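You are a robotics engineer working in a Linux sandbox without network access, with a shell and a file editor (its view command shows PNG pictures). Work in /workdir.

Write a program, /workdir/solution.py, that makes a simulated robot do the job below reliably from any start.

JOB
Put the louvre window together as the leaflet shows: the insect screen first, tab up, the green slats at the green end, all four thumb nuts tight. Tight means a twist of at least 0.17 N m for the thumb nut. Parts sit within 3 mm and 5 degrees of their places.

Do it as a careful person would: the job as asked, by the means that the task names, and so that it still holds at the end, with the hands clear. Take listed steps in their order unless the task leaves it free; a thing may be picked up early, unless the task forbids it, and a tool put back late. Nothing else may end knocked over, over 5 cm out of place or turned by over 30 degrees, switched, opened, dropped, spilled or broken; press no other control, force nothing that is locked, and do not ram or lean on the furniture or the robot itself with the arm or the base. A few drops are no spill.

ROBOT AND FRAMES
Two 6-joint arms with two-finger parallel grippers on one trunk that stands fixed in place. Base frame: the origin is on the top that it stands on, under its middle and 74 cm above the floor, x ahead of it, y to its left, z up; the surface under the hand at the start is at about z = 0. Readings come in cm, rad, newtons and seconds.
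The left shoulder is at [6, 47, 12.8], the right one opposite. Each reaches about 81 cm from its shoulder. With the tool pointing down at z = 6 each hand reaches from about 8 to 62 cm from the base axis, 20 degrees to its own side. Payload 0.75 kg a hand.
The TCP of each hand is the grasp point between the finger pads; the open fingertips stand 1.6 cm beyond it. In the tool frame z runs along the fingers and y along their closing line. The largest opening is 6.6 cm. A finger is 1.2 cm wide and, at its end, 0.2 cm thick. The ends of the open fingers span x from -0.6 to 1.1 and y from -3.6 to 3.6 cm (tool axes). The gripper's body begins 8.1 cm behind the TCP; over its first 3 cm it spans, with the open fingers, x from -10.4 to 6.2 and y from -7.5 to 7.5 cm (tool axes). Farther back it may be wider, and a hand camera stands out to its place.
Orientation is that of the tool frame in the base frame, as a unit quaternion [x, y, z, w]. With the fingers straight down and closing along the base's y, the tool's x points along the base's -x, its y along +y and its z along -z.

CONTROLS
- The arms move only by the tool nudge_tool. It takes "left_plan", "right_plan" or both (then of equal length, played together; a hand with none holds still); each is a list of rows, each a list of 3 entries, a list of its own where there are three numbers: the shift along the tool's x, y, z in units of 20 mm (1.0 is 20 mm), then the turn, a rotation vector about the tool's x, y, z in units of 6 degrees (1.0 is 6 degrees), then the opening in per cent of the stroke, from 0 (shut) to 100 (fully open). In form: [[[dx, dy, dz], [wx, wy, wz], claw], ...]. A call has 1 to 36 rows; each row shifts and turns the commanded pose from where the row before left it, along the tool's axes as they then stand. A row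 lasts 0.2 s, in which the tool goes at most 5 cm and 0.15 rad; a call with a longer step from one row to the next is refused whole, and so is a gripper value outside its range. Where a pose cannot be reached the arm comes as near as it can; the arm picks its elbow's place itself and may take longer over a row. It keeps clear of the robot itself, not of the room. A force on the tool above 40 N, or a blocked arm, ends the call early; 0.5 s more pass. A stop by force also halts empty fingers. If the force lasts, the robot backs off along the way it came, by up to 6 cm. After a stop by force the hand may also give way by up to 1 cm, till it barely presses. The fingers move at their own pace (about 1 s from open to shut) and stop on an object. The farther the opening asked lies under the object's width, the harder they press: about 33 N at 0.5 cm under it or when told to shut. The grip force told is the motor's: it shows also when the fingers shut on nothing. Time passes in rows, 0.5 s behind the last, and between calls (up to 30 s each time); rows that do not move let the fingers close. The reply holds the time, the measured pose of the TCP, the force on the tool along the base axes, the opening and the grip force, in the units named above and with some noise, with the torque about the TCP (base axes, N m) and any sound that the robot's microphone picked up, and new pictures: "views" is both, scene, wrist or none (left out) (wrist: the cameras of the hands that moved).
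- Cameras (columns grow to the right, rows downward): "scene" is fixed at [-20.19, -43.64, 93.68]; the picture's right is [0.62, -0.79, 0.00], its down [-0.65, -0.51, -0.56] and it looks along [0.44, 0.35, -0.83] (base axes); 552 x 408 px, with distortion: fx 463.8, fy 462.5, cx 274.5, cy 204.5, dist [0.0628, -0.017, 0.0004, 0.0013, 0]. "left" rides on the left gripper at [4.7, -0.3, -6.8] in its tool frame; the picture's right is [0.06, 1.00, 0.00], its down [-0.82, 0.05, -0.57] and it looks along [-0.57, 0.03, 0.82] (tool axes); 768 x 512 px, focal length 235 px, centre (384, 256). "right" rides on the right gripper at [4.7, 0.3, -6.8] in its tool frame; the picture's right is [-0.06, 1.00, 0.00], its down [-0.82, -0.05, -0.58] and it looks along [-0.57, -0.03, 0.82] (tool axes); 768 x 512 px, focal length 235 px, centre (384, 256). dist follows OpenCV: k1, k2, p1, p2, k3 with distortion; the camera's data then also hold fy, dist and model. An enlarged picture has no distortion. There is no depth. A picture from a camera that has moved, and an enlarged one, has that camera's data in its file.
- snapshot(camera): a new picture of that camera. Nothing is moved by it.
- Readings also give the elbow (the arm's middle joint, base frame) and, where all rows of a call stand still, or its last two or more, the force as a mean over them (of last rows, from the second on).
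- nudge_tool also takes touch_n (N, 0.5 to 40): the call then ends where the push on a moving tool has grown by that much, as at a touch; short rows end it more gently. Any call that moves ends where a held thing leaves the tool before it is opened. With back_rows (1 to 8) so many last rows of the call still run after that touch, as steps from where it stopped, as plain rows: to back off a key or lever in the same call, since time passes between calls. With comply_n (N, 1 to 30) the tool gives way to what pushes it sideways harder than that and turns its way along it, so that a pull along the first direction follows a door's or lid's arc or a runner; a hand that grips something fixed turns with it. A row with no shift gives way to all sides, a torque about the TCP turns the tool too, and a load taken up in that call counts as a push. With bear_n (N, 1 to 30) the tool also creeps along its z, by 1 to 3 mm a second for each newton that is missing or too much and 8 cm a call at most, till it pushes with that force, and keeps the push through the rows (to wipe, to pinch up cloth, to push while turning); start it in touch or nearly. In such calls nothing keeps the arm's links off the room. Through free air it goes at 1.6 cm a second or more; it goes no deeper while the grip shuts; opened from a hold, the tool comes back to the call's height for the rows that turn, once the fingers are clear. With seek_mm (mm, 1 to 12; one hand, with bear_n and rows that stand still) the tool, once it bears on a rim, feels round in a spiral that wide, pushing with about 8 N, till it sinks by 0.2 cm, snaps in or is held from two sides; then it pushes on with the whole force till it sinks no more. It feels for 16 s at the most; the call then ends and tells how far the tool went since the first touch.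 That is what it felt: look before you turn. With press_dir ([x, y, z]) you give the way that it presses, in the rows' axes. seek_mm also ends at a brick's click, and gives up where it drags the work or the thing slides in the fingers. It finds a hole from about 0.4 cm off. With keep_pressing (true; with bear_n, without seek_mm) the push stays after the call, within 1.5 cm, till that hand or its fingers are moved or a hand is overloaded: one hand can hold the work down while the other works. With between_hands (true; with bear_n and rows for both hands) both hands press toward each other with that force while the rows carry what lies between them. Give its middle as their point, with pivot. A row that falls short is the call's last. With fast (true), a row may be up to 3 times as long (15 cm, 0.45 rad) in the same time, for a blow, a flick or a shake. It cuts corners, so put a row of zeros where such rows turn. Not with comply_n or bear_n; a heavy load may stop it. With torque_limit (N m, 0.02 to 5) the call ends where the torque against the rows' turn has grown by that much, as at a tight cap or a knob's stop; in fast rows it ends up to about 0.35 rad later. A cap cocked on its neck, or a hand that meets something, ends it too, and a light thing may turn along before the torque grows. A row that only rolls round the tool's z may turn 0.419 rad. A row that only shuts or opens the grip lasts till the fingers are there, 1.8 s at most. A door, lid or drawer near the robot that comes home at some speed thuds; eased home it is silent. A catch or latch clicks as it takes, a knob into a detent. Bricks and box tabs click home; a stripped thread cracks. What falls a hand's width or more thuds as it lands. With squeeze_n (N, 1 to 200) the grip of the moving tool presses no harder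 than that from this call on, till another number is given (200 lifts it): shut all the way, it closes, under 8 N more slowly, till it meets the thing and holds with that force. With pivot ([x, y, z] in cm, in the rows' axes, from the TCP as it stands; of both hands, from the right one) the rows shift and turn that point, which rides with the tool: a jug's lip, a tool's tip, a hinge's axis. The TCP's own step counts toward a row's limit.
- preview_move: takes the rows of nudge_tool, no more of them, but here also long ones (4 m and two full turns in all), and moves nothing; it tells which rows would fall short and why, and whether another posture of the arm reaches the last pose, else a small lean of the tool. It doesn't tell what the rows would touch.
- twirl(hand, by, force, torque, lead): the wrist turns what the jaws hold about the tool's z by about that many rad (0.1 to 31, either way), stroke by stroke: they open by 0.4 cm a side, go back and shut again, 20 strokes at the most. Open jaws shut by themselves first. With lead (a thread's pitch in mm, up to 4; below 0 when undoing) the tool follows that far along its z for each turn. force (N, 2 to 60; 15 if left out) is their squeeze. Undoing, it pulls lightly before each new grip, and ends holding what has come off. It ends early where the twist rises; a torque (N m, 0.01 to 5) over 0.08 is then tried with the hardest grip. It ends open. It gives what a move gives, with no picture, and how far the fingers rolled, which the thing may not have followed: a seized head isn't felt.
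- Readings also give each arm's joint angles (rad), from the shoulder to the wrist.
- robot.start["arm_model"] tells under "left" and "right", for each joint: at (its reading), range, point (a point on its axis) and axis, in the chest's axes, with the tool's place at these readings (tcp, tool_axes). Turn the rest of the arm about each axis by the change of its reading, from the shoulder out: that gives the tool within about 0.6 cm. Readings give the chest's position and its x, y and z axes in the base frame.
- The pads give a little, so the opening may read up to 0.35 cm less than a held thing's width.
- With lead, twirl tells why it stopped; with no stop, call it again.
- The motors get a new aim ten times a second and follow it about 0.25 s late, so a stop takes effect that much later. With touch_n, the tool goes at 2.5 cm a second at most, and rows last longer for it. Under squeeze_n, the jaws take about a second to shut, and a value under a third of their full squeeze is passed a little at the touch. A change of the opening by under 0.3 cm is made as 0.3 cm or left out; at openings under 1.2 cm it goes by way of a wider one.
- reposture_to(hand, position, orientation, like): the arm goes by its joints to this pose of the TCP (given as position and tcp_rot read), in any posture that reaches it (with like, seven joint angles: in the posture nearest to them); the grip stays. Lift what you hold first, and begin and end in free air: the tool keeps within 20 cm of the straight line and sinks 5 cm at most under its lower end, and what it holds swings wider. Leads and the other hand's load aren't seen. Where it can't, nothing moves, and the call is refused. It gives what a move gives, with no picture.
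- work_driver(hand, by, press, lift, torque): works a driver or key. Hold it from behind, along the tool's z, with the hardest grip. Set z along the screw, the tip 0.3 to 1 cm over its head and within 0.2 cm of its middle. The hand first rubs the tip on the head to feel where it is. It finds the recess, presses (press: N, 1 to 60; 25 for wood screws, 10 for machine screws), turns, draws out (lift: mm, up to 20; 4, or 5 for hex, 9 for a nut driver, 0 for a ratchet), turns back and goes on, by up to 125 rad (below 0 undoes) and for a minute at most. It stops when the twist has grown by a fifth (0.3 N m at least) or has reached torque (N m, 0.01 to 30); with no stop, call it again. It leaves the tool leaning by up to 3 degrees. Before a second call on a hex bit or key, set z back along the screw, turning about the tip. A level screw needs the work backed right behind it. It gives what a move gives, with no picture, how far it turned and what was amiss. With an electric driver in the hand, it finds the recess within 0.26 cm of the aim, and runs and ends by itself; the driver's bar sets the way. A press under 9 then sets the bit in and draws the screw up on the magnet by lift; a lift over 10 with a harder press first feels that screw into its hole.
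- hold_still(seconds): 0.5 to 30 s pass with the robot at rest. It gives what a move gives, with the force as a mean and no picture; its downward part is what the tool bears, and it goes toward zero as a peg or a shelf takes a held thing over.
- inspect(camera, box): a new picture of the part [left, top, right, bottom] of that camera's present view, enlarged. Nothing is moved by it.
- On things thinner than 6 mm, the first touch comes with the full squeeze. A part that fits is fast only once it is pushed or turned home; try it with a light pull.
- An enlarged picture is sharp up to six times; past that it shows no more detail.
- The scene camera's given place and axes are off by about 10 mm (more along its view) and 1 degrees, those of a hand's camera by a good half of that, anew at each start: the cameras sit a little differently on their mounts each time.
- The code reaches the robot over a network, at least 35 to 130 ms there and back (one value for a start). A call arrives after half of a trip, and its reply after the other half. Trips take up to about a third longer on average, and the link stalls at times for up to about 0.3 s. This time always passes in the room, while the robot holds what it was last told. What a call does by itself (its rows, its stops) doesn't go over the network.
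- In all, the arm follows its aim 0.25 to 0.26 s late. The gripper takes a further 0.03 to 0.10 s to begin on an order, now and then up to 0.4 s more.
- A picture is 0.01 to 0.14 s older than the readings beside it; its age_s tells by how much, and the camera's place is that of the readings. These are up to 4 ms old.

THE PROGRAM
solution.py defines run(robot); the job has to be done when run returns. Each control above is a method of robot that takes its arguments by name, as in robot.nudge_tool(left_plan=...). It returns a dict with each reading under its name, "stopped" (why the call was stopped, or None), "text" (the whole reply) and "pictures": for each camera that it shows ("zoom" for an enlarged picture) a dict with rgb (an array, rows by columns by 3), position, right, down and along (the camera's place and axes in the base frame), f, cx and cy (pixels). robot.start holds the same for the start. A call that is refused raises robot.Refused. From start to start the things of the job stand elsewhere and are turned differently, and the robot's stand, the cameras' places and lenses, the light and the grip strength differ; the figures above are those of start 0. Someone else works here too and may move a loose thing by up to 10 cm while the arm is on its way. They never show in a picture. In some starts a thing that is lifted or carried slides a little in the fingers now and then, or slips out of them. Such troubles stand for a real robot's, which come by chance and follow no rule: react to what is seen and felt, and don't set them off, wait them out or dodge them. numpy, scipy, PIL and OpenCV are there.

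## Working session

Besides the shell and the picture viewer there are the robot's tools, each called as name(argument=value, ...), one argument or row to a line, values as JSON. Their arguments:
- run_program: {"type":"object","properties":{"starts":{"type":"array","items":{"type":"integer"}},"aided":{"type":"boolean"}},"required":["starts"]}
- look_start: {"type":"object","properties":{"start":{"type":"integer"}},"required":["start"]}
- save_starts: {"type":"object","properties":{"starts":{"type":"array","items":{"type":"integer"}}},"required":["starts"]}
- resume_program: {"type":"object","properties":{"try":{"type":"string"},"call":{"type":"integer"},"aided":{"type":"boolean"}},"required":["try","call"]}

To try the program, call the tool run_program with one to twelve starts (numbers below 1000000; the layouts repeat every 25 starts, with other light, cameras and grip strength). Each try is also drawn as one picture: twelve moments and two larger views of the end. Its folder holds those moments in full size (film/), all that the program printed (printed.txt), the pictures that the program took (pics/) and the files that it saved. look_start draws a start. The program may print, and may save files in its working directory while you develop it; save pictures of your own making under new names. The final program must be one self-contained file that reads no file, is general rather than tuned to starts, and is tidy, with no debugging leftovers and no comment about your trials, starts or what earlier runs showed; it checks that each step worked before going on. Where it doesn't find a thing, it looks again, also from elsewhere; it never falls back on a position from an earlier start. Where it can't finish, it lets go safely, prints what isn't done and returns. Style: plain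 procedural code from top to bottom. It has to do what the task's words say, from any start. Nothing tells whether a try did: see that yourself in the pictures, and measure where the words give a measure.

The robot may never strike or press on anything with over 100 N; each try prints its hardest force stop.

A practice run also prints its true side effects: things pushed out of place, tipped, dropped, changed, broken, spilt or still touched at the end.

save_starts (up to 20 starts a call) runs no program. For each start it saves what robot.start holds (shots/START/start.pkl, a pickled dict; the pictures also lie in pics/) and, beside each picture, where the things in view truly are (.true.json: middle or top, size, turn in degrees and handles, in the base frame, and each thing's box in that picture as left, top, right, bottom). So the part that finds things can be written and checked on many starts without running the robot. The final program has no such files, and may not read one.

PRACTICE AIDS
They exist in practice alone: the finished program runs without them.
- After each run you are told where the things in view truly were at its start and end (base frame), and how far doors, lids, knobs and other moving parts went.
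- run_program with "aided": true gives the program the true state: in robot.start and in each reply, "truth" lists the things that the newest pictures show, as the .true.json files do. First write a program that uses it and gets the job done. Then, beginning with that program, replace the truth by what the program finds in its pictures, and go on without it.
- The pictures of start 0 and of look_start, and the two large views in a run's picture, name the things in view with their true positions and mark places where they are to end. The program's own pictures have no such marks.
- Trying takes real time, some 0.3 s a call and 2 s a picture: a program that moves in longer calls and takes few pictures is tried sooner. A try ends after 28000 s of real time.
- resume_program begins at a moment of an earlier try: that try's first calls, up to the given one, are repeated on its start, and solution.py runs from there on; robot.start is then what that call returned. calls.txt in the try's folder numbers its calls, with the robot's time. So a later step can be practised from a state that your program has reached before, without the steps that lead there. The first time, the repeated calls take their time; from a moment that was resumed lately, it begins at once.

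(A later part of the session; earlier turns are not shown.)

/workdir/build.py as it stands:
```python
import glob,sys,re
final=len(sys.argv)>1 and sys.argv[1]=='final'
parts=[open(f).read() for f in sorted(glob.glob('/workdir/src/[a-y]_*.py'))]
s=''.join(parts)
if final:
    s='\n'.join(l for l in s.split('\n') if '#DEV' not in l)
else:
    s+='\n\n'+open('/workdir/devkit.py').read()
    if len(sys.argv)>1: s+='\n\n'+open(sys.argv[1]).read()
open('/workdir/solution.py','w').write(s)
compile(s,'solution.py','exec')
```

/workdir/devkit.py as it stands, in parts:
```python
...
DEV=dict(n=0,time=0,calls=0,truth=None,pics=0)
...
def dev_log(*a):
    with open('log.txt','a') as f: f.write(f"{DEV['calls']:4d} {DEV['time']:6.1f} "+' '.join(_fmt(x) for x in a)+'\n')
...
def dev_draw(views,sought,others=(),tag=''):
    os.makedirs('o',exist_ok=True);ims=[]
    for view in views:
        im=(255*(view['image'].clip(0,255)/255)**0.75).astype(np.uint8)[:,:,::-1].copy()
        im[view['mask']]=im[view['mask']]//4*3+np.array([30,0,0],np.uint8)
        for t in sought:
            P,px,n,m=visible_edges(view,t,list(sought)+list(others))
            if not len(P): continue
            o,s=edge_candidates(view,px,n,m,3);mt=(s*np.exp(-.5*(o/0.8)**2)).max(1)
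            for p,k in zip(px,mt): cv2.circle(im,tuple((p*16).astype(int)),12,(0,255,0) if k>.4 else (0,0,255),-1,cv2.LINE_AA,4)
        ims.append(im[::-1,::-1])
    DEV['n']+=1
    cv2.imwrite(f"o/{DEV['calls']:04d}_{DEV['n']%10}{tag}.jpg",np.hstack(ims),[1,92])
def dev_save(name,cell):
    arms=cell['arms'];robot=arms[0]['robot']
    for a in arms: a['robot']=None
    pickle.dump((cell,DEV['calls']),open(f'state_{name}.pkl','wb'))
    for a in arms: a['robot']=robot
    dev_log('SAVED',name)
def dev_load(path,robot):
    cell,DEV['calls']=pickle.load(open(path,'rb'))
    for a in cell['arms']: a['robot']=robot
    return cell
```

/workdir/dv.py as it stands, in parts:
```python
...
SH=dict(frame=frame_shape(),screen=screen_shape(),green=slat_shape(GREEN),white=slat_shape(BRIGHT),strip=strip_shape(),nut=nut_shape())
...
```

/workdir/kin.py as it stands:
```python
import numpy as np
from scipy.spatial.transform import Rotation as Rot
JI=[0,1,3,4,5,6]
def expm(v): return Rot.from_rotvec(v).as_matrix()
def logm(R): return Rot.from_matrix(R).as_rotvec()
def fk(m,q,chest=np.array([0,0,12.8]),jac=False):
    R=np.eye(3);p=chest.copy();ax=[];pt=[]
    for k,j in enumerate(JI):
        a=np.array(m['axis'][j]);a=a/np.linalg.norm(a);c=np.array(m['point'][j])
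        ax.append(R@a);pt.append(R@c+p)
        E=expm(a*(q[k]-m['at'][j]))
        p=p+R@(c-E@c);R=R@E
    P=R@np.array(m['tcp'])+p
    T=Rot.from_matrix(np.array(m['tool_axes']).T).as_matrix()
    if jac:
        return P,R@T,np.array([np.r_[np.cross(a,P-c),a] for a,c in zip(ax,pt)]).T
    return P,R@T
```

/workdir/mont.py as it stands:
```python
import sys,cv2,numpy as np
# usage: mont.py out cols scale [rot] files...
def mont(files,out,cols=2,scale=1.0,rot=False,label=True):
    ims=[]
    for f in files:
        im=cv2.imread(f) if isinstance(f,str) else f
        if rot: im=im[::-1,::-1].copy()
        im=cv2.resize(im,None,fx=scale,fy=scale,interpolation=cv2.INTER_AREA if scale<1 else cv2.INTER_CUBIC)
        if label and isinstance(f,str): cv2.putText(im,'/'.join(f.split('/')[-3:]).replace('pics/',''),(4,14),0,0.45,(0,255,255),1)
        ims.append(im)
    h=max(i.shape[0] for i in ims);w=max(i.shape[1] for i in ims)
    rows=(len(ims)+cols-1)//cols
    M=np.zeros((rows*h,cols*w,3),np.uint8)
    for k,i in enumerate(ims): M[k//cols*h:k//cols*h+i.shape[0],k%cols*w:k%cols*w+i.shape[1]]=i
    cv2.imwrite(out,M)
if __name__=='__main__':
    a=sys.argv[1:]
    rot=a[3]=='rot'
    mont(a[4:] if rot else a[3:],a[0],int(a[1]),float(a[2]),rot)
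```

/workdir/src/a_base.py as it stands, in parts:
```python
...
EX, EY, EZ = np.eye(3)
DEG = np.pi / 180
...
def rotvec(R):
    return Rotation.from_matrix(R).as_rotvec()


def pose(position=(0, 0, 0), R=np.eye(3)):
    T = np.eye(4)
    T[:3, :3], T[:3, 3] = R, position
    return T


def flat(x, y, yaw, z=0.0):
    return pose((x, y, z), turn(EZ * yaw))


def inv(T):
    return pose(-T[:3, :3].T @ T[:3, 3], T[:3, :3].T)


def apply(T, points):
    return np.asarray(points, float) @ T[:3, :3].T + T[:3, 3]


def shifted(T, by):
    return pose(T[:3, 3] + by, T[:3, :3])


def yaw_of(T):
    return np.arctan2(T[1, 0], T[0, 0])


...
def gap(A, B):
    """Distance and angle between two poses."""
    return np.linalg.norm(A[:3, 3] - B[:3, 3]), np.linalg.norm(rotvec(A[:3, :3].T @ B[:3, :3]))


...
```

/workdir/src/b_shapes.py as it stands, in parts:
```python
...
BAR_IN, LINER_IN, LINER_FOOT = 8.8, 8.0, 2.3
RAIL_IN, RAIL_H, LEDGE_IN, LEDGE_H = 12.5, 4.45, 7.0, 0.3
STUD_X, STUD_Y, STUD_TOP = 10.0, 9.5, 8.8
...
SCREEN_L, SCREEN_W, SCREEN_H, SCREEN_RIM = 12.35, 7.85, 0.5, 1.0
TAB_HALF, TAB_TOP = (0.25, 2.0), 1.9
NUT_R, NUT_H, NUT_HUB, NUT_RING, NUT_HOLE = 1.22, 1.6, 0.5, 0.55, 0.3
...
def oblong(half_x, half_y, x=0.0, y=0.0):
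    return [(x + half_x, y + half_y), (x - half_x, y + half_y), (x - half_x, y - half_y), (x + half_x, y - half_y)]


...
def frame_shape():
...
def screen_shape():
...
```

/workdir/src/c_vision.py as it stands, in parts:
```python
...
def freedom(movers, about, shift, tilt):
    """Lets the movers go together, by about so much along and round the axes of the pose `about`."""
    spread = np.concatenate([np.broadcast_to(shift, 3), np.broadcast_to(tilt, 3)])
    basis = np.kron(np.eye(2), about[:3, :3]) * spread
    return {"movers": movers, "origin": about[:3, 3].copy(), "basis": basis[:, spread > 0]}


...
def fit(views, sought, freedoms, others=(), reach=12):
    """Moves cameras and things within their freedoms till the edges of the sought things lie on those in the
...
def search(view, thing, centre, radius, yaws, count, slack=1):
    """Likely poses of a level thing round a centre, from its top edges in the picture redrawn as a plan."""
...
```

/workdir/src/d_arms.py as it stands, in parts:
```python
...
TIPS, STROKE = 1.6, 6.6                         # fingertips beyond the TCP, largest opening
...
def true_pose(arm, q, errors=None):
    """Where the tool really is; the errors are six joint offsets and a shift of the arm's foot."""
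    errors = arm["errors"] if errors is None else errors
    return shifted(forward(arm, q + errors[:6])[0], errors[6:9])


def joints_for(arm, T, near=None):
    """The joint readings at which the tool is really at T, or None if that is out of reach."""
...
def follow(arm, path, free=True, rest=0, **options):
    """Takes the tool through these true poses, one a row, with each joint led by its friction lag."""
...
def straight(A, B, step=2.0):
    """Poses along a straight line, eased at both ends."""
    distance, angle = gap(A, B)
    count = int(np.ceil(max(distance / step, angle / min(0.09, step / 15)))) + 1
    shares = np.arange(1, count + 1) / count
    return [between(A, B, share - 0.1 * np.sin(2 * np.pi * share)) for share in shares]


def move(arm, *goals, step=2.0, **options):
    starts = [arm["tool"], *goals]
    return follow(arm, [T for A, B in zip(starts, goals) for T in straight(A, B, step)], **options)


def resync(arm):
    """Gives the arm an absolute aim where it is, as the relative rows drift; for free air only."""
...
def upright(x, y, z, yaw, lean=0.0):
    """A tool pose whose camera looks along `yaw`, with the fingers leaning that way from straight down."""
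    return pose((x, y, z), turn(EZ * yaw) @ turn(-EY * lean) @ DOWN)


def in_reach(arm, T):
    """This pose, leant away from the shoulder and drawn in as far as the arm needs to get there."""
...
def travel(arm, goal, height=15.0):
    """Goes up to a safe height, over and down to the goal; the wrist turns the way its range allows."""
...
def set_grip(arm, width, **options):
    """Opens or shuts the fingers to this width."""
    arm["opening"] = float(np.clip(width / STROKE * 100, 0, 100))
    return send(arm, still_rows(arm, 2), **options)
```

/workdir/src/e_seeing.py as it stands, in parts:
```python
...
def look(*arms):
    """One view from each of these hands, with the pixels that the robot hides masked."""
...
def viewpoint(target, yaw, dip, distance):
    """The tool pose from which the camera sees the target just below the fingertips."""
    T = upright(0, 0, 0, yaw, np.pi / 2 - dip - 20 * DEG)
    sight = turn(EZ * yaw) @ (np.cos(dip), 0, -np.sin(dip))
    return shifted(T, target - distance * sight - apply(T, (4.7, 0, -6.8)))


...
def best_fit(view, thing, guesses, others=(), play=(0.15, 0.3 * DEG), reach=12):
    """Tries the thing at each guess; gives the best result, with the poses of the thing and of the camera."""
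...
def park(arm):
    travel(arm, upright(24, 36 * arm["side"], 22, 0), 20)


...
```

View /workdir/v/m.png

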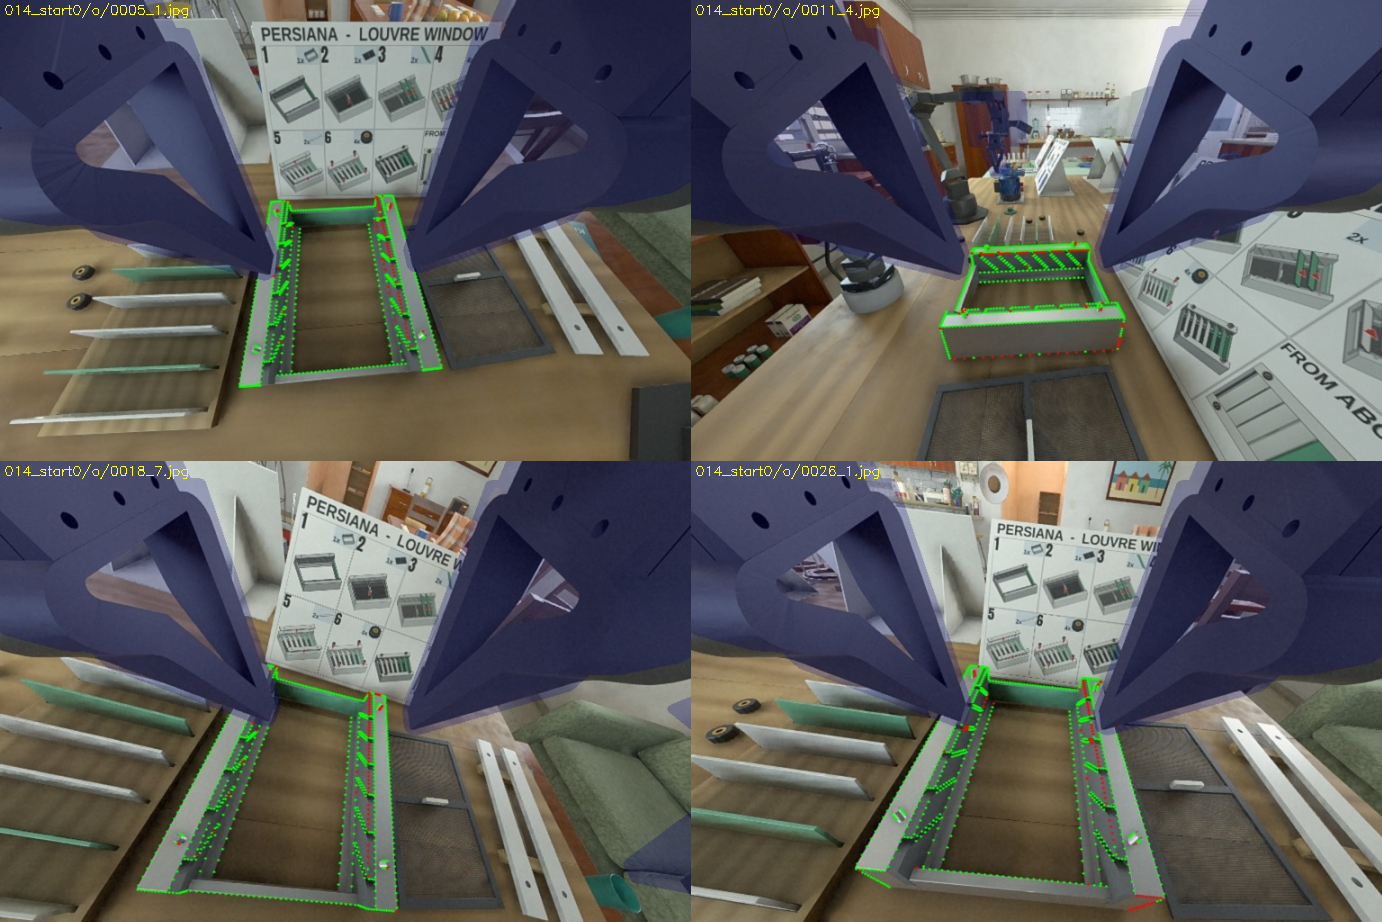

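```bash
cd /workdir && cat > src/f_handling.py <<'EOF'


# ---------------------------------------------------------------- finding and handling parts

LEAST_SHARE = {"frame": 0.55, "screen": 0.52, "slats": 0.6, "slat": 0.6, "strip": 0.7, "nut": 0.5}


def mounted(frame, T=None):
    """The parts that are in the frame, placed by it."""
    return [dict(part, T=(frame["T"] if T is None else T) @ part["place"]) for part in frame["parts"]]


def spot(view, thing, others=(), radius=13):
    """Seeks a level thing round where it was thought to be. Its "seen" is its pose as this hand has to meet it."""
    yaws = [0.0] if thing["kind"] == "nut" else yaw_of(thing["T"]) + np.arange(-90, 90, 4) * DEG
    slack = 2 if thing["kind"] in ("frame", "screen") else 1
    guesses = [thing["T"]] + search(view, thing, thing["T"][:2, 3], radius, yaws, 4, slack)
    (share, count), T, camera = best_fit(view, thing, guesses, others)
    dev_log("spot", thing["kind"], share, count, T[:3, 3], yaw_of(T) / DEG) #DEV
    dev_draw([dict(view, T=camera)], [dict(thing, T=T)], others) #DEV
    if share < LEAST_SHARE[thing["kind"]] or count < 25:
        return False
    thing["T"], thing["seen"] = T, view["T"] @ inv(camera) @ T
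    return True


def find(arm, thing, yaw, others=()):
    """Looks for a thing from above where it is expected, and then from other places round about."""
    centre = thing["T"][:3, 3]
    for shift, swing in (((0, 0, 0), 0), ((0, 0, 0), -45), ((-8, 8, 0), 0), ((-8, -8, 0), -30), ((6, 0, 0), 0)):
        goal = viewpoint(centre + shift, yaw - arm["side"] * swing * DEG, 68 * DEG, 30)
        travel(arm, in_reach(arm, goal), 18)
        if spot(look(arm)[0], thing, others, 22):
            return
    raise RuntimeError(f"the {thing['kind']} was not found")


def stray(A, B, points):
    """How far these points lie apart in the two poses, at most, along each axis of the second."""
    return np.abs(apply(inv(B) @ A, points) - points).max(0)


def settle(arm, goal, onward, points, tolerance, tries=6):
    """Brings the tool to rest with these points of it near their goal. As the joints stick, each try backs every
    joint off a little and lets it come in the way that it will go on."""
    q = joints_for(arm, goal)
    behind = joints_for(arm, shifted(goal, -onward))
    if q is None or behind is None:
        raise RuntimeError(f"the {arm['name']} hand cannot reach {goal[:3, 3].round(1)}")
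    behind = behind + 0.008 * np.sign(behind - q)
    for k in range(tries):
        path = straight(arm["tool"], true_pose(arm, behind))
        follow(arm, path + [true_pose(arm, q + (behind - q) * share) for share in (1, 0.65, 0.35, 0.15, 0.05, 0)], rest=2)
        miss = stray(arm["tool"], goal, points)
        dev_log("  settle", miss, (arm["q"] - q) * 1000) #DEV
        if (miss < np.array(tolerance) * (1 + 0.1 * k)).all():
            return True
    return False


def take(arm, thing, grasp, opening, thickness, others=()):
    """Grips a level thing at a pose given in its own axes, checking on the way that it still lies there."""
    tips = np.array([(0, side * opening / 2, TIPS) for side in (1, -1)])
    for _ in range(5):
        set_grip(arm, opening)
        before = thing["T"]
        travel(arm, shifted(thing["T"] @ grasp, EZ * 5))
        if not spot(look(arm)[0], thing, others):
            find(arm, thing, yaw_of(thing["T"] @ grasp) + np.pi, others)
            continue
        if gap(before, thing["T"])[0] > 1.5:
            continue
        settle(arm, thing["seen"] @ grasp, -EZ, tips, (0.15, 0.12, 0.1), 3)
        before = thing["T"]
        if spot(look(arm)[0], thing, others) and gap(before, thing["T"])[0] < 0.4:
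            set_grip(arm, 0)
            dev_log("gripped", thing["kind"], arm["width"], (inv(thing["seen"] @ grasp) @ arm["tool"])[:3, 3]) #DEV
            if thickness - 0.4 < arm["width"] < thickness + 0.3:
                arm["held"], arm["grip"] = thing, inv(arm["tool"]) @ thing["seen"]
                arm["grip"][1, 3] = inv(grasp)[1, 3]
                return
            set_grip(arm, opening)
        move(arm, shifted(arm["tool"], EZ * 5))
    raise RuntimeError(f"the {thing['kind']} could not be gripped")


def relate(arm, frame, *watchers):
    """Looks how the held part lies in the fingers; gives the frame's pose as this hand has to meet it."""
    views, part = look(arm, *watchers), arm["held"]
    local = dict(frame, T=frame.get("seen", frame["T"]))
    for reach, play in ((14, 1.0), (5, 0.5)):
        freedoms = [freedom([local], local["T"], (0.3 * play, 0.3 * play, 0.15 * play), np.array([0.4, 0.4, 1]) * DEG * play),
                    freedom([part], arm["tool"], np.array([0.3, 0.1, 0.3]) * play, np.array([1, 3, 1]) * DEG * play)]
        freedoms += [freedom([view], view["tool"], 0.3 * play, 0.6 * DEG * play) for view in views[1:]]
        results = fit(views, [local, part], freedoms, mounted(frame, local["T"]), reach)
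    dev_draw(views, [local, part], mounted(frame, local["T"])) #DEV
    arm["grip"], frame["seen"] = inv(arm["tool"]) @ part["T"], local["T"]
    rel = inv(local["T"]) @ part["T"] #DEV
    dev_log("relate", results, "part in frame", rel[:3, 3], rotvec(rel[:3, :3] @ inv(part["place"])[:3, :3]) / DEG, "grip", arm["grip"][:3, 3], "frame", local["T"][:3, 3], rotvec(local["T"][:3, :3]) / DEG) #DEV
    return results


def tool_for(arm, frame, place):
    """The tool pose that puts the held part at this place in the frame."""
    return frame["seen"] @ place @ inv(arm["grip"])


def let_go(arm, opening):
    arm["held"] = None
    set_grip(arm, opening)
EOF
cat >> devkit.py <<'EOF'
def dev_truth(*names):
    for t in DEV['truth'] or []:
        if any(n in t['name'] for n in names): dev_log('   TRUE',t['name'],t['centre'],t['yaw'],t['tilt'],t['foot_top_z'])
EOF
cat > x2.py <<'EOF'
def run(robot):
    cell=dev_load('/workdir/runs/014_start0/state_cal.pkl',robot)
    left,right=cell['arms'];frame=cell['frame'];frame['parts']=[]
    try:
        park(left)
        screen=dict(kind='screen',T=flat(frame['T'][0,3],frame['T'][1,3]-23,0),shape=screen_shape(),place=pose(EZ*LEDGE_H))
        find(right,screen,90*DEG,[frame])
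        take(right,screen,upright(0,0,2.2,90*DEG),3.5,0.5,[frame])
        dev_truth('screen','frame')
        arm=right
        frame['seen']=frame['T']
        travel(arm,tool_for(arm,frame,pose(EZ*11)),14)
        corners=apply(arm['grip'],[(x,y,0) for x,y in oblong(SCREEN_L,SCREEN_W)])
        relate(arm,frame);dev_truth('screen')
        dev_save('a',dict(cell,screen=screen))
        for k in range(2):
            settle(arm,tool_for(arm,frame,pose(EZ*7.7)),-EZ,corners,(0.08,0.15,0.25))
            relate(arm,frame);dev_truth('screen')
        for z in (6.5,5.2,3.8,2,0.3):
            move(arm,tool_for(arm,frame,pose(EZ*z)),step=0.5,free=False)
            relate(arm,frame);dev_truth('screen','frame')
        let_go(arm,3)
        move(arm,shifted(arm['tool'],EZ*12))
        look(arm);dev_truth('screen','frame')
    finally:
        print(open('log.txt').read())
EOF
python3 build.py x2.py
```

```text
(no output)
```

resume_program(
  try="014_start0",
  call=28,
  aided=true,
)

```text
start 0: the program ran to its end; ended at 152 s after 32 calls; force stops 0; side effects: none; picture: runs/015_start0/film.png
truly, at the start (base frame, cm): louvre frame middle [33.8, -4.6, 4.4], turned -90.0 degrees; insect screen middle [32.8, -26.6, 1.0], turned -87.0 degrees; white slat middle [19.1, 20.6, 3.3], turned -93.0 degrees; white slat middle [27.5, 20.2, 3.3], turned -93.0 degrees; white slat middle [31.7, 20.0, 3.3], turned -93.0 degrees; white slat middle [40.1, 19.6, 3.3], turned -93.0 degrees; green slat middle [23.3, 20.4, 3.3], turned -93.0 degrees; green slat middle [35.9, 19.8, 3.3], turned -93.0 degrees; cover strip middle [33.5, -40.0, 1.6], turned -96.0 degrees; cover strip middle [32.9, -46.2, 1.6], turned -96.0 degrees; thumb nut middle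 [11.8, 23.3, 0.8], turned -134.0 degrees; thumb nut middle [38.9, 38.7, 0.8], turned -74.0 degrees; thumb nut middle [33.8, 36.3, 0.8], turned -80.0 degrees; thumb nut middle [50.6, 24.6, 0.8], turned -155.0 degrees; slat board middle [29.6, 20.1, 0.9], turned -93.0 degrees; leaflet middle [62.9, -14.0, 13.3], turned -93.0 degrees
truly, at the end (base frame, cm): louvre frame middle [33.8, -4.6, 4.4], turned -90.0 degrees; insect screen middle [33.7, -4.6, 1.5], turned -91.0 degrees; white slat middle [19.1, 20.6, 3.3], turned -93.0 degrees; white slat middle [27.5, 20.2, 3.3], turned -93.0 degrees; white slat middle [31.7, 20.0, 3.3], turned -93.0 degrees; white slat middle [40.1, 19.6, 3.3], turned -93.0 degrees; green slat middle [23.3, 20.4, 3.3], turned -93.0 degrees; green slat middle [35.9, 19.8, 3.3], turned -93.0 degrees; cover strip middle [33.5, -40.0, 1.6], turned -96.0 degrees; cover strip middle [32.9, -46.2, 1.6], turned -96.0 degrees; thumb nut middle [11.8, 23.3, 0.8], turned -134.0 degrees; thumb nut middle [38.9, 38.7, 0.8], turned -74.0 degrees; thumb nut middle [33.8, 36.3, 0.8], turned -80.0 degrees; thumb nut middle [50.6, 24.6, 0.8], turned -155.0 degrees; corroded impeller middle [26.0, 48.0, 1.2], turned -70.0 degrees; cover nut middle [27.7, 62.3, 16.7], turned -90.0 degrees
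  123.0   settle [0.05 0.04 0.13] [-1.88 -4.13 4.63 3.77 -6.32 -4.37]
  42  123.8 relate ((0.98 5) (0.70 64)) part in frame [0.00 0.12 7.75] [0.37 0.07 0.18] grip [-0.02 -0.04 2.23] frame [33.31 -4.47 -0.05] [-0.04 0.00 0.35]
  42  123.8    TRUE insect screen (33.50 -4.70 8.70) -90.00 1 (7.60 9.80)
  43  126.5   settle [0.11 0.09 0.42] [1.62 6.05 0.49 -3.02 2.40 -0.96]
  44  129.1   settle [0.07 0.10 0.38] [-2.59 -6.59 1.41 3.78 -3.52 -0.73]
  45  131.8   settle [0.15 0.03 0.11] [-1.09 -5.68 6.96 -1.02 -2.93 1.63]
  46  134.4   settle [0.07 0.10 0.07] [-2.32 1.92 -4.00 3.35 1.63 -6.03]
  47  135.2 relate ((0.79 5) (0.70 64)) part in frame [0.06 0.00 7.67] [0.12 0.15 0.23] grip [-0.02 -0.04 2.23] frame [33.31 -4.45 -0.05] [-0.04 0.00 0.36]
  47  135.2    TRUE insect screen (33.60 -4.70 8.70) -90.00 0 (7.60 9.70)
  49  137.4 relate ((0.94 13) (0.54 68)) part in frame [-0.10 -0.24 6.53] [0.67 -0.08 -1.45] grip [0.13 -0.06 2.14] frame [33.45 -4.35 -0.04] [-0.13 0.05 0.05]
  49  137.4    TRUE louvre frame (33.80 -4.60 4.40) -90.00 0 (0.00 8.80)
  49  137.4    TRUE insect screen (33.50 -4.70 7.40) -90.00 1 (6.40 8.50)
  51  139.7 relate ((0.95 16) (0.59 65)) part in frame [0.00 0.05 5.05] [-1.66 -0.18 0.72] grip [-0.00 -0.05 2.23] frame [33.45 -4.35 -0.07] [-0.22 0.07 0.00]
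  51  139.7    TRUE louvre frame (33.80 -4.60 4.40) -90.00 0 (0.00 8.80)
  51  139.7    TRUE insect screen (33.60 -4.60 6.00) -90.00 2 (4.80 7.30)
  53  142.0 relate ((0.74 61) (0.64 65)) part in frame [-0.03 0.12 3.56] [-0.07 0.29 0.23] grip [-0.00 -0.05 2.23] frame [33.47 -4.43 0.00] [-0.37 -0.07 0.18]
  53  142.0    TRUE louvre frame (33.80 -4.60 4.40) -90.00 0 (0.00 8.80)
  53  142.0    TRUE insect screen (33.70 -4.60 4.60) -90.00 0 (3.60 5.60)
  55  144.5 relate ((0.69 61) (0.55 66)) part in frame [0.05 -0.04 1.93] [-0.02 0.19 0.45] grip [0.01 -0.05 2.24] frame [33.45 -4.44 0.00] [-0.59 -0.10 -0.37]
  55  144.5    TRUE louvre frame (33.80 -4.60 4.40) -90.00 0 (0.00 8.80)
  55  144.5    TRUE insect screen (33.70 -4.70 3.00) -90.00 0 (1.90 4.00)
  57  147.0 relate ((0.66 62) (0.62 64)) part in frame [-0.06 0.12 0.43] [0.04 0.13 0.11] grip [0.01 0.06 2.24] frame [33.46 -4.48 0.02] [-0.54 -0.18 -0.44]
  57  147.0    TRUE louvre frame (33.80 -4.60 4.40) -90.00 0 (0.00 8.80)
  57  147.0    TRUE insect screen (33.70 -4.60 1.50) -91.00 0 (0.50 2.50)
  60  151.9    TRUE louvre frame (33.80 -4.60 4.40) -90.00 0 (0.00 8.80)
  60  151.9    TRUE insect screen (33.70 -4.60 1.50) -91.00 0 (0.50 2.40)
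```

```bash
cd /workdir && head -22 runs/015_start0/log.txt; ls runs/015_start0/o; cd runs/015_start0/o; python3 /workdir/mont.py /workdir/v/m.png 2 0.9 $(ls | sed -n '1p;2p;3p;5p;7p;11p')
```

```text
  31  101.2 spot screen 0.71 179 [32.58 -26.17 0.00] 3.11
  34  106.6 spot screen 0.70 115 [32.67 -26.31 0.00] 3.50
  35  109.7   settle [0.02 0.11 0.05] [-1.55 -0.66 -1.00 0.33 -2.50 1.25]
  36  110.5 spot screen 0.54 108 [32.84 -26.29 0.00] 3.29
  37  112.1 gripped screen 0.50 [0.02 0.11 -0.01]
  37  112.1    TRUE louvre frame (33.80 -4.60 4.40) -90.00 0 (0.00 8.80)
  37  112.1    TRUE insect screen (32.80 -26.60 1.00) -87.00 0 (0.00 1.90)
  39  117.8 relate ((0.00 0) (0.67 64)) part in frame [-0.13 -0.10 10.50] [-0.91 0.30 -0.11] grip [-0.02 -0.05 2.22] frame [33.31 -4.33 0.00] [0.00 0.00 0.36]
  39  117.8    TRUE insect screen (33.50 -4.70 11.50) -90.00 1 (10.50 12.60)
  39  117.8 SAVED a
  40  120.4   settle [0.02 0.03 0.26] [0.66 4.66 -0.28 -2.61 -0.81 2.13]
  41  123.0   settle [0.05 0.04 0.13] [-1.88 -4.13 4.63 3.77 -6.32 -4.37]
  42  123.8 relate ((0.98 5) (0.70 64)) part in frame [0.00 0.12 7.75] [0.37 0.07 0.18] grip [-0.02 -0.04 2.23] frame [33.31 -4.47 -0.05] [-0.04 0.00 0.35]
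  42  123.8    TRUE insect screen (33.50 -4.70 8.70) -90.00 1 (7.60 9.80)
  43  126.5   settle [0.11 0.09 0.42] [1.62 6.05 0.49 -3.02 2.40 -0.96]
  44  129.1   settle [0.07 0.10 0.38] [-2.59 -6.59 1.41 3.78 -3.52 -0.73]
  45  131.8   settle [0.15 0.03 0.11] [-1.09 -5.68 6.96 -1.02 -2.93 1.63]
  46  134.4   settle [0.07 0.10 0.07] [-2.32 1.92 -4.00 3.35 1.63 -6.03]
  47  135.2 relate ((0.79 5) (0.70 64)) part in frame [0.06 0.00 7.67] [0.12 0.15 0.23] grip [-0.02 -0.04 2.23] frame [33.31 -4.45 -0.05] [-0.04 0.00 0.36]
  47  135.2    TRUE insect screen (33.60 -4.70 8.70) -90.00 0 (7.60 9.70)
  49  137.4 relate ((0.94 13) (0.54 68)) part in frame [-0.10 -0.24 6.53] [0.67 -0.08 -1.45] grip [0.13 -0.06 2.14] frame [33.45 -4.35 -0.04] [-0.13 0.05 0.05]
  49  137.4    TRUE louvre frame (33.80 -4.60 4.40) -90.00 0 (0.00 8.80)
0031_1.jpg
0034_2.jpg
0036_3.jpg
0039_4.jpg
0042_5.jpg
0047_6.jpg
0049_7.jpg
0051_8.jpg
0053_9.jpg
0055_0.jpg
0057_1.jpg
```

View /workdir/v/m.png

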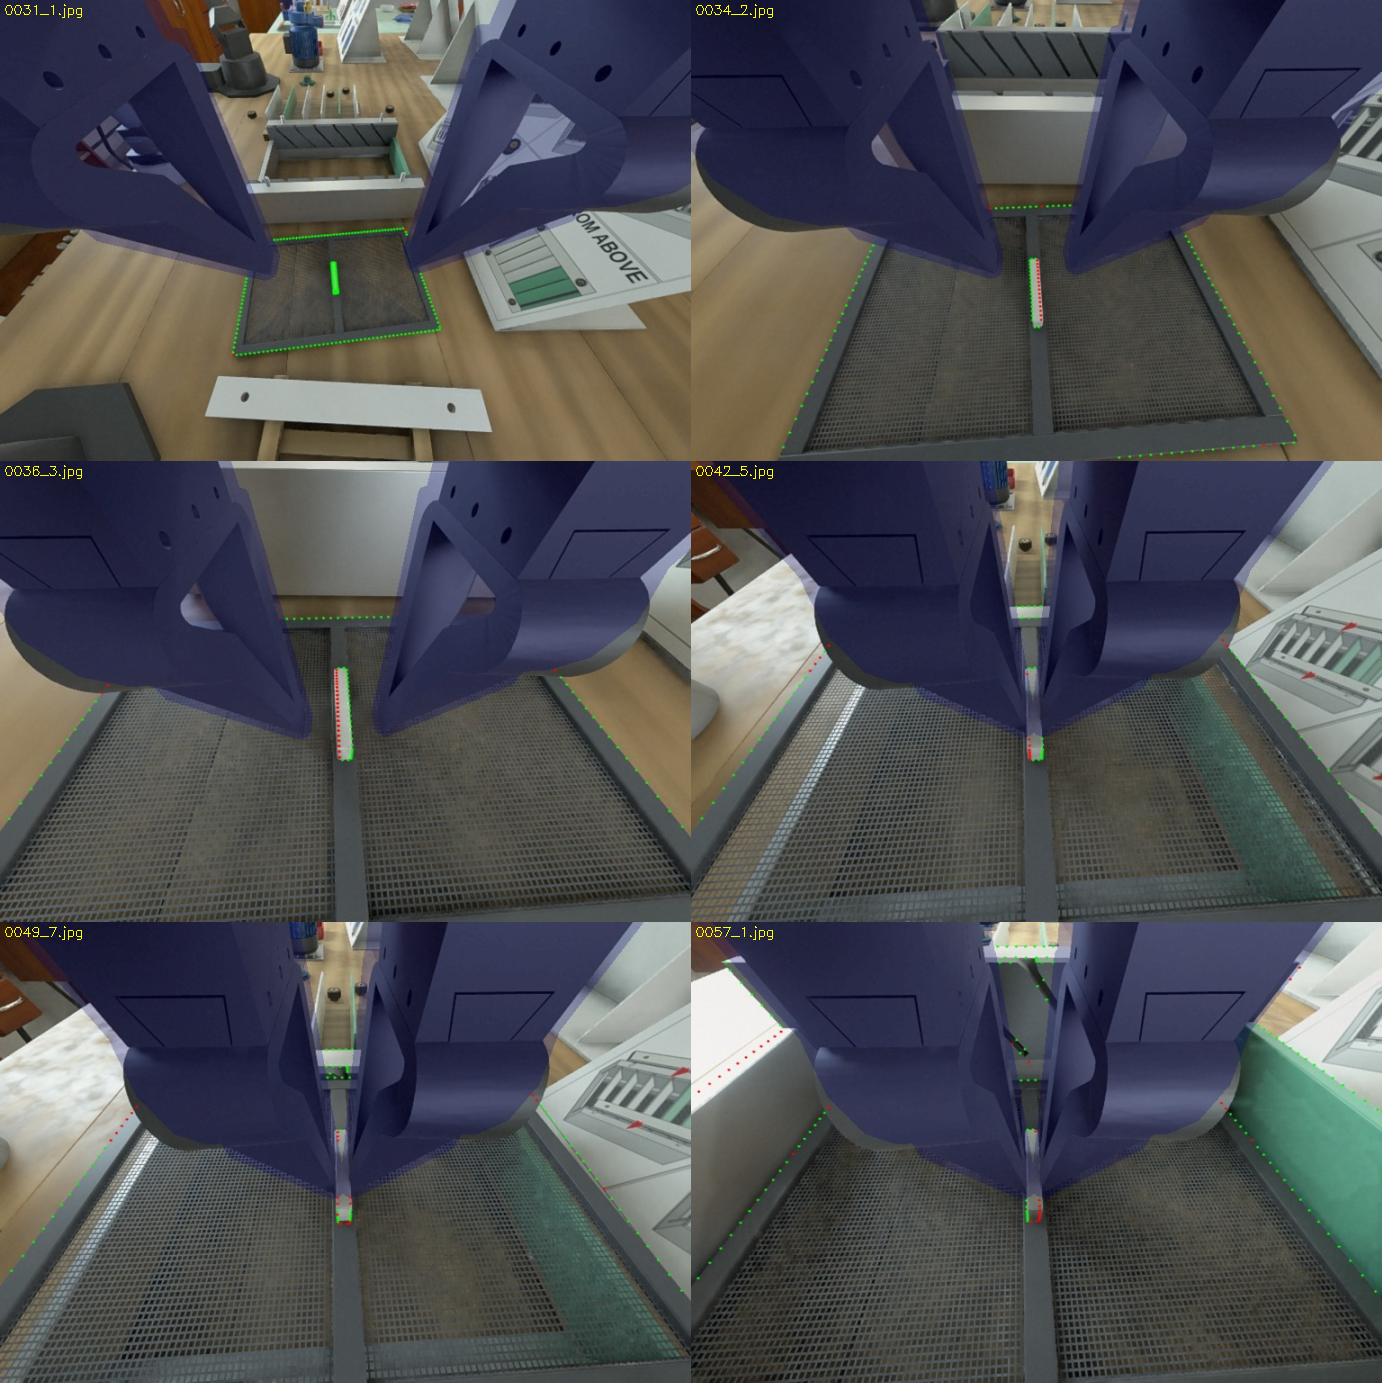

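```bash
cd /workdir && ls runs/015_start0/pics | head -30; python3 - <<'EOF'
import cv2,glob,numpy as np
fs=sorted(glob.glob('runs/015_start0/o/*.jpg'))
ps=sorted(glob.glob('runs/015_start0/pics/*right.png'))
print(ps)
out=[]
for f,p in ((fs[1],ps[-11]),(fs[2],ps[-10]),(fs[4],ps[-8])):
    a=cv2.imread(f)[215:345,340:430];b=cv2.imread(p)[::-1,::-1][215:345,340:430]
    out+= [cv2.resize(x,None,fx=3,fy=3,interpolation=cv2.INTER_CUBIC) for x in (a,b)]
cv2.imwrite('v/a.png',np.hstack(out))
EOF
```

```text
042_left.json
042_left.png
046_right.json
046_right.png
050_right.json
050_right.png
053_right.json
053_right.png
057_right.json
057_right.png
060_right.json
060_right.png
067_right.json
067_right.png
069_right.json
069_right.png
072_right.json
072_right.png
074_right.json
074_right.png
076_right.json
076_right.png
078_right.json
078_right.png
082_right.json
082_right.png
['runs/015_start0/pics/046_right.png', 'runs/015_start0/pics/050_right.png', 'runs/015_start0/pics/053_right.png', 'runs/015_start0/pics/057_right.png', 'runs/015_start0/pics/060_right.png', 'runs/015_start0/pics/067_right.png', 'runs/015_start0/pics/069_right.png', 'runs/015_start0/pics/072_right.png', 'runs/015_start0/pics/074_right.png', 'runs/015_start0/pics/076_right.png', 'runs/015_start0/pics/078_right.png', 'runs/015_start0/pics/082_right.png']
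```

View /workdir/v/a.png

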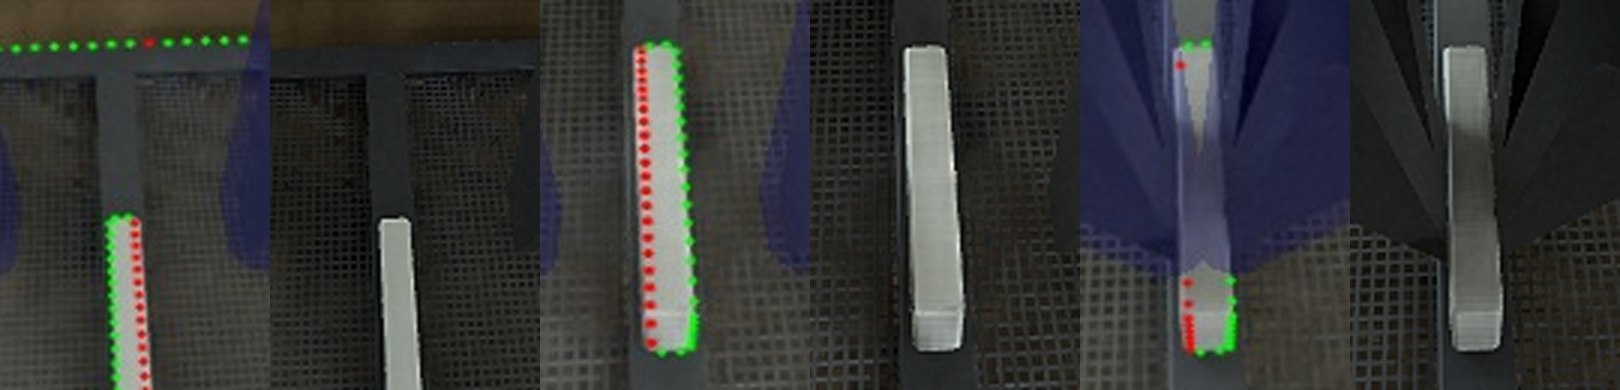

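```bash
cd /workdir && sed -i 's/TAB_HALF, TAB_TOP = (0.25, 2.0), 1.9/TAB_HALF, TAB_TOP = (0.3, 2.0), 1.9/' src/b_shapes.py && cat t_off.py | head -40; grep -n "size" shots/0/pics/*.true.json | head -0
```

```text
from dv import *
from kin import fk,JI
from scipy.optimize import least_squares
log=pickle.load(open('runs/009_start0/log.pkl','rb'))
names='004 005 006 007 008 009 011 012 013 014 015 018 019 020 023 024 025 028 029 030 031 033 037 038 039 040 042 044 045 046 047 049 050 052 053'.split()
s0=pickle.load(open('shots/0/start.pkl','rb'))
D={h:calib(s0,h) for h in ('left','right')}
things=true_things(truth(0));obs={'left':[],'right':[]}
for n,r in list(zip(names,log))+[('s',dict(s0,pictures={'left':s0['pictures']['left']})),('s',dict(s0,pictures={'right':s0['pictures']['right']}))]:
    h=list(r['pictures'])[0]
    if h in('zoom','scene') or n in('050','052','049'): continue
    v=mkview(r['pictures'][h]);tool=rpose(r,h)
    v['T']=v['T']@D[h]
    v['mask']=cover(v,finger_pieces(tool,r[h+'_width']),5)
    T0=v['T'].copy()
    sought=[t for t in things if t['kind']!='board' and t['kind']!='nut']
    best=None
    for k in range(1 if h=='right' else 12):
        rng=np.random.default_rng(k)
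        v['T']=tool@pose(rng.normal(size=3)*.4*(k>0),turn(rng.normal(size=3)*2*DEG*(k>0)))@inv(tool)@T0
        q=fit([v],sought,[freedom([v],tool,.8,2.5*DEG)],[t for t in things if t['kind']=='board'],reach=30)
        q=fit([v],sought,[freedom([v],tool,.8,2.5*DEG)],[t for t in things if t['kind']=='board'],reach=6)
        sc=sum(a*b for a,b in q)/sum(b for a,b in q)
        if best is None or sc>best[0]: best=(sc,v['T'].copy())
    E=best[1]@inv(T0)
    qq=np.array(r[h+'_joint angles'])[JI]
    print(n,h,round(best[0],2),qq,'err',apply(E,tool[:3,3])-tool[:3,3],rotvec(E[:3,:3])/DEG,'tool axes',rotvec(tool[:3,:3].T@E[:3,:3]@tool[:3,:3])/DEG)
    obs[h].append((qq,tool,E@tool))
pickle.dump(obs,open('/tmp/obs.pkl','wb'))
for h in obs:
    m=s0['arm_model'][h]
    def res(x,per=False):
        o=[]
        for q,tool,true in obs[h]:
            P,R,J=fk(m,q,jac=True);tw=J@x[:6]
            pred=flat(x[12],x[13],x[14])@pose(tool[:3,3]+tw[:3],turn(tw[3:])@tool[:3,:3])@pose(x[6:9],turn(x[9:12]))
            o.append(np.r_[true[:3,3]-pred[:3,3],rotvec(true[:3,:3]@pred[:3,:3].T)/DEG])
        if per: return np.array(o)
        return np.r_[(np.array(o)/[.1,.1,.1,.3,.3,.3]).ravel(),x[:6]/(2*DEG),x[6:9]/.1,x[9:12]/(.5*DEG),x[12:14]/.3,x[14]/(.5*DEG)]
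    x=least_squares(res,np.zeros(15)).x
```

```bash
cd /workdir && python3 - <<'EOF'
s=open('devkit.py').read()
s=s.replace("""    cv2.imwrite(f"o/{DEV['calls']:04d}_{DEV['n']%10}{tag}.jpg",np.hstack(ims),[1,92])
""","""    name=f"o/{DEV['calls']:04d}_{DEV['n']%10}{tag}"
    cv2.imwrite(name+'.jpg',np.hstack(ims),[1,92])
    slim=lambda ts:[{k:v for k,v in t.items() if k in('kind','T','place','colour')} for t in ts]
    pickle.dump(([dict(v,image=cv2.imencode('.png',v['image'].round().clip(0,255).astype(np.uint8))[1],mask=np.packbits(v['mask']),size=v['mask'].shape) for v in views],slim(sought),slim(others),DEV['truth']),open(name+'.pkl','wb'))
""")
open('devkit.py','w').write(s)
s=open('dv.py').read()
s+='''
def load_o(path):
    views,sought,others,tr=pickle.load(open(path,'rb'))
    for v in views:
        v['image']=cv2.imdecode(v['image'],1).astype(np.float32);v['mask']=np.unpackbits(v['mask'])[:v['size'][0]*v['size'][1]].reshape(v['size']).astype(bool)
    for t in sought+others:
        k=t['kind'];t['shape']=SH.get(k) or SH.get(t.get('colour'),None)
    return views,sought,others,tr
'''
open('dv.py','w').write(s)
s=open('src/b_shapes.py').read()
s=s.replace("RAIL_IN, RAIL_H, LEDGE_IN, LEDGE_H = 12.5, 4.45, 7.0, 0.3","RAIL_IN, RAIL_H, LEDGE_IN, LEDGE_H = 12.5, 4.45, 7.0, 0.5")
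open('src/b_shapes.py','w').write(s)
EOF
cat > x2.py <<'EOF'
def run(robot):
    cell=dev_load('/workdir/runs/014_start0/state_cal.pkl',robot)
    left,right=cell['arms'];frame=cell['frame'];frame['parts']=[];frame['shape']=frame_shape()
    try:
        park(left)
        screen=dict(kind='screen',T=flat(frame['T'][0,3],frame['T'][1,3]-23,0),shape=screen_shape(),place=pose(EZ*LEDGE_H))
        find(right,screen,90*DEG,[frame])
        take(right,screen,upright(0,0,2.2,90*DEG),3.5,0.6,[frame])
        arm=right
        frame['seen']=frame['T']
        travel(arm,tool_for(arm,frame,pose(EZ*11)),14)
        travel(left,viewpoint(frame['T'][:3,3]+EZ*6,-70*DEG,42*DEG,35),20)
        corners=apply(arm['grip'],[(x,y,0) for x,y in oblong(SCREEN_L,SCREEN_W)])
        relate(arm,frame,left);dev_truth('screen')
        settle(arm,tool_for(arm,frame,pose(EZ*7.7)),-EZ,corners,(0.08,0.15,0.35))
        relate(arm,frame,left);dev_truth('screen')
        for z in (6.5,5.2,3.8,2,0.3):
            move(arm,tool_for(arm,frame,pose(EZ*z)),step=0.5,free=False)
            relate(arm,frame,left);dev_truth('screen')
        let_go(arm,3)
        move(arm,shifted(arm['tool'],EZ*12))
        frame['parts'].append(screen)
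        resync(arm)
        dev_save('screen',cell)
        park(left)
        bar=upright(0,-9.5,6.6,np.pi)
        set_grip(arm,5.5)
        start=frame['T']
        travel(arm,shifted(start@bar,EZ*5))
        spot(look(arm)[0],frame,mounted(frame))
        move(arm,frame['seen']@bar)
        set_grip(arm,0)
        dev_log('width',arm['width'])
        grip=inv(frame['seen'])@arm['tool']
        y=start[1,3]
        stages=[flat(26,y-9,yaw_of(start)),flat(26,y-9,-90*DEG),flat(24,min(-9,y-3),-90*DEG)]
        for T in stages:
            A=arm['tool']@inv(grip)
            follow(arm,[P@grip for P in straight(A,T,1.0)],free=False)
            look(arm);dev_truth('frame','screen');dev_log('width',arm['width'],DEV['reply']['right_ft_force'])
        set_grip(arm,5.5)
        move(arm,shifted(arm['tool'],EZ*8))
        frame['T']=stages[-1]
        spot(look(arm)[0],frame,mounted(frame));dev_truth('frame','screen')
        dev_save('turned',cell)
    finally:
        print(open('log.txt').read())
EOF
python3 build.py x2.py
```

```text
(no output)
```

resume_program(
  try="014_start0",
  call=28,
  aided=true,
)

```text
start 0: the program crashed; ended at 172 s after 42 calls; force stops 0; side effects: none; picture: runs/016_start0/film.png
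truly, at the start (base frame, cm): louvre frame middle [33.8, -4.6, 4.4], turned -90.0 degrees; insect screen middle [32.8, -26.6, 1.0], turned -87.0 degrees; white slat middle [19.1, 20.6, 3.3], turned -93.0 degrees; white slat middle [27.5, 20.2, 3.3], turned -93.0 degrees; white slat middle [31.7, 20.0, 3.3], turned -93.0 degrees; white slat middle [40.1, 19.6, 3.3], turned -93.0 degrees; green slat middle [23.3, 20.4, 3.3], turned -93.0 degrees; green slat middle [35.9, 19.8, 3.3], turned -93.0 degrees; cover strip middle [33.5, -40.0, 1.6], turned -96.0 degrees; cover strip middle [32.9, -46.2, 1.6], turned -96.0 degrees; thumb nut middle [11.8, 23.3, 0.8], turned -134.0 degrees; thumb nut middle [38.9, 38.7, 0.8], turned -74.0 degrees; thumb nut middle [33.8, 36.3, 0.8], turned -80.0 degrees; thumb nut middle [50.6, 24.6, 0.8], turned -155.0 degrees; slat board middle [29.6, 20.1, 0.9], turned -93.0 degrees; leaflet middle [62.9, -14.0, 13.3], turned -93.0 degrees
truly, at the end (base frame, cm): louvre frame middle [33.8, -4.6, 4.4], turned -90.0 degrees; insect screen middle [34.3, -26.6, 1.0], turned -87.0 degrees; white slat middle [19.1, 20.6, 3.3], turned -93.0 degrees; white slat middle [27.5, 20.2, 3.3], turned -93.0 degrees; white slat middle [31.7, 20.0, 3.3], turned -93.0 degrees; white slat middle [40.1, 19.6, 3.3], turned -93.0 degrees; green slat middle [23.3, 20.4, 3.3], turned -93.0 degrees; green slat middle [35.9, 19.8, 3.3], turned -93.0 degrees; cover strip middle [33.5, -40.0, 1.6], turned -96.0 degrees; cover strip middle [32.9, -46.2, 1.6], turned -96.0 degrees; thumb nut middle [11.8, 23.3, 0.8], turned -134.0 degrees; thumb nut middle [38.9, 38.7, 0.8], turned -74.0 degrees; thumb nut middle [33.8, 36.3, 0.8], turned -80.0 degrees; thumb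 nut middle [50.6, 24.6, 0.8], turned -155.0 degrees; strip rest middle [33.2, -43.1, 0.6], turned -96.0 degrees; corroded impeller middle [26.0, 48.0, 1.2], turned -70.0 degrees
  31  101.3 spot screen 0.77 179 [32.60 -26.18 0.00] 3.11
  34  106.9 spot screen 0.87 140 [32.76 -26.28 0.00] 3.43
  35  110.1   settle [0.08 0.07 0.01] [1.35 1.06 -1.37 -1.80 -2.65 -1.18]
  36  110.9 spot screen 0.84 91 [32.79 -26.29 0.00] 3.39
  37  112.7 gripped screen 0.90 [-0.02 0.00 0.07]
  42  121.6 spot screen 0.87 156 [33.05 -26.28 0.00] 3.40
  43  124.8   settle [0.04 0.08 0.04] [-1.94 -0.40 2.13 -0.40 -6.02 -3.38]
  44  125.6 spot screen 0.84 92 [33.11 -26.28 0.00] 3.46
  45  127.3 gripped screen 0.90 [0.06 0.00 0.07]
  50  135.4 spot screen 0.87 137 [33.26 -26.27 0.00] 3.35
  51  138.6   settle [0.07 0.10 0.00] [-1.02 1.83 -2.83 1.74 -1.25 -6.17]
  52  139.4 spot screen 0.83 91 [33.33 -26.28 0.00] 3.45
  53  141.2 gripped screen 0.90 [-0.04 0.04 0.06]
  58  149.3 spot screen 0.61 174 [34.31 -25.26 0.00] 3.47
  59  152.5   settle [0.09 0.05 0.05] [-4.29 0.49 1.20 3.12 -2.33 -3.31]
  60  153.3 spot screen 0.82 90 [34.39 -26.25 0.00] 3.37
  64  159.9 spot screen 0.85 135 [34.32 -26.25 0.00] 3.43
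  65  163.1   settle [0.17 0.02 0.03] [2.56 1.67 -1.10 3.58 -2.35 3.80]
  66  165.7   settle [0.16 0.03 0.03] [7.37 -0.66 0.21 -6.46 -2.91 9.27]
  67  166.5 spot screen 0.84 91 [34.36 -26.25 0.00] 3.31
  68  168.3 gripped screen 0.90 [-0.05 0.11 0.06]

Traceback (most recent call last):
  File "solution.py", line 946, in run
    take(right,screen,upright(0,0,2.2,90*DEG),3.5,0.6,[frame])
    ~~~~^^^^^^^^^^^^^^^^^^^^^^^^^^^^^^^^^^^^^^^^^^^^^^^^^^^^^^
  File "solution.py", line 865, in take
    raise RuntimeError(f"the {thing['kind']} could not be gripped")
RuntimeError: the screen could not be gripped
```

```bash
cd /workdir && python3 - <<'EOF'
s=open('src/f_handling.py').read()
s=s.replace("""    (share, count), T, camera = best_fit(view, thing, guesses, others)
""","""    reach = int(np.clip(1.3 * view["f"] / gap(view["T"], thing["T"])[0], 10, 28))
    (share, count), T, camera = best_fit(view, thing, guesses, others, reach=reach)
""")
open('src/f_handling.py','w').write(s)
EOF
sed -i 's/upright(0,0,2.2,90\*DEG)/upright(0,0,2.45,90*DEG)/' x2.py; python3 build.py x2.py
```

```text
(no output)
```

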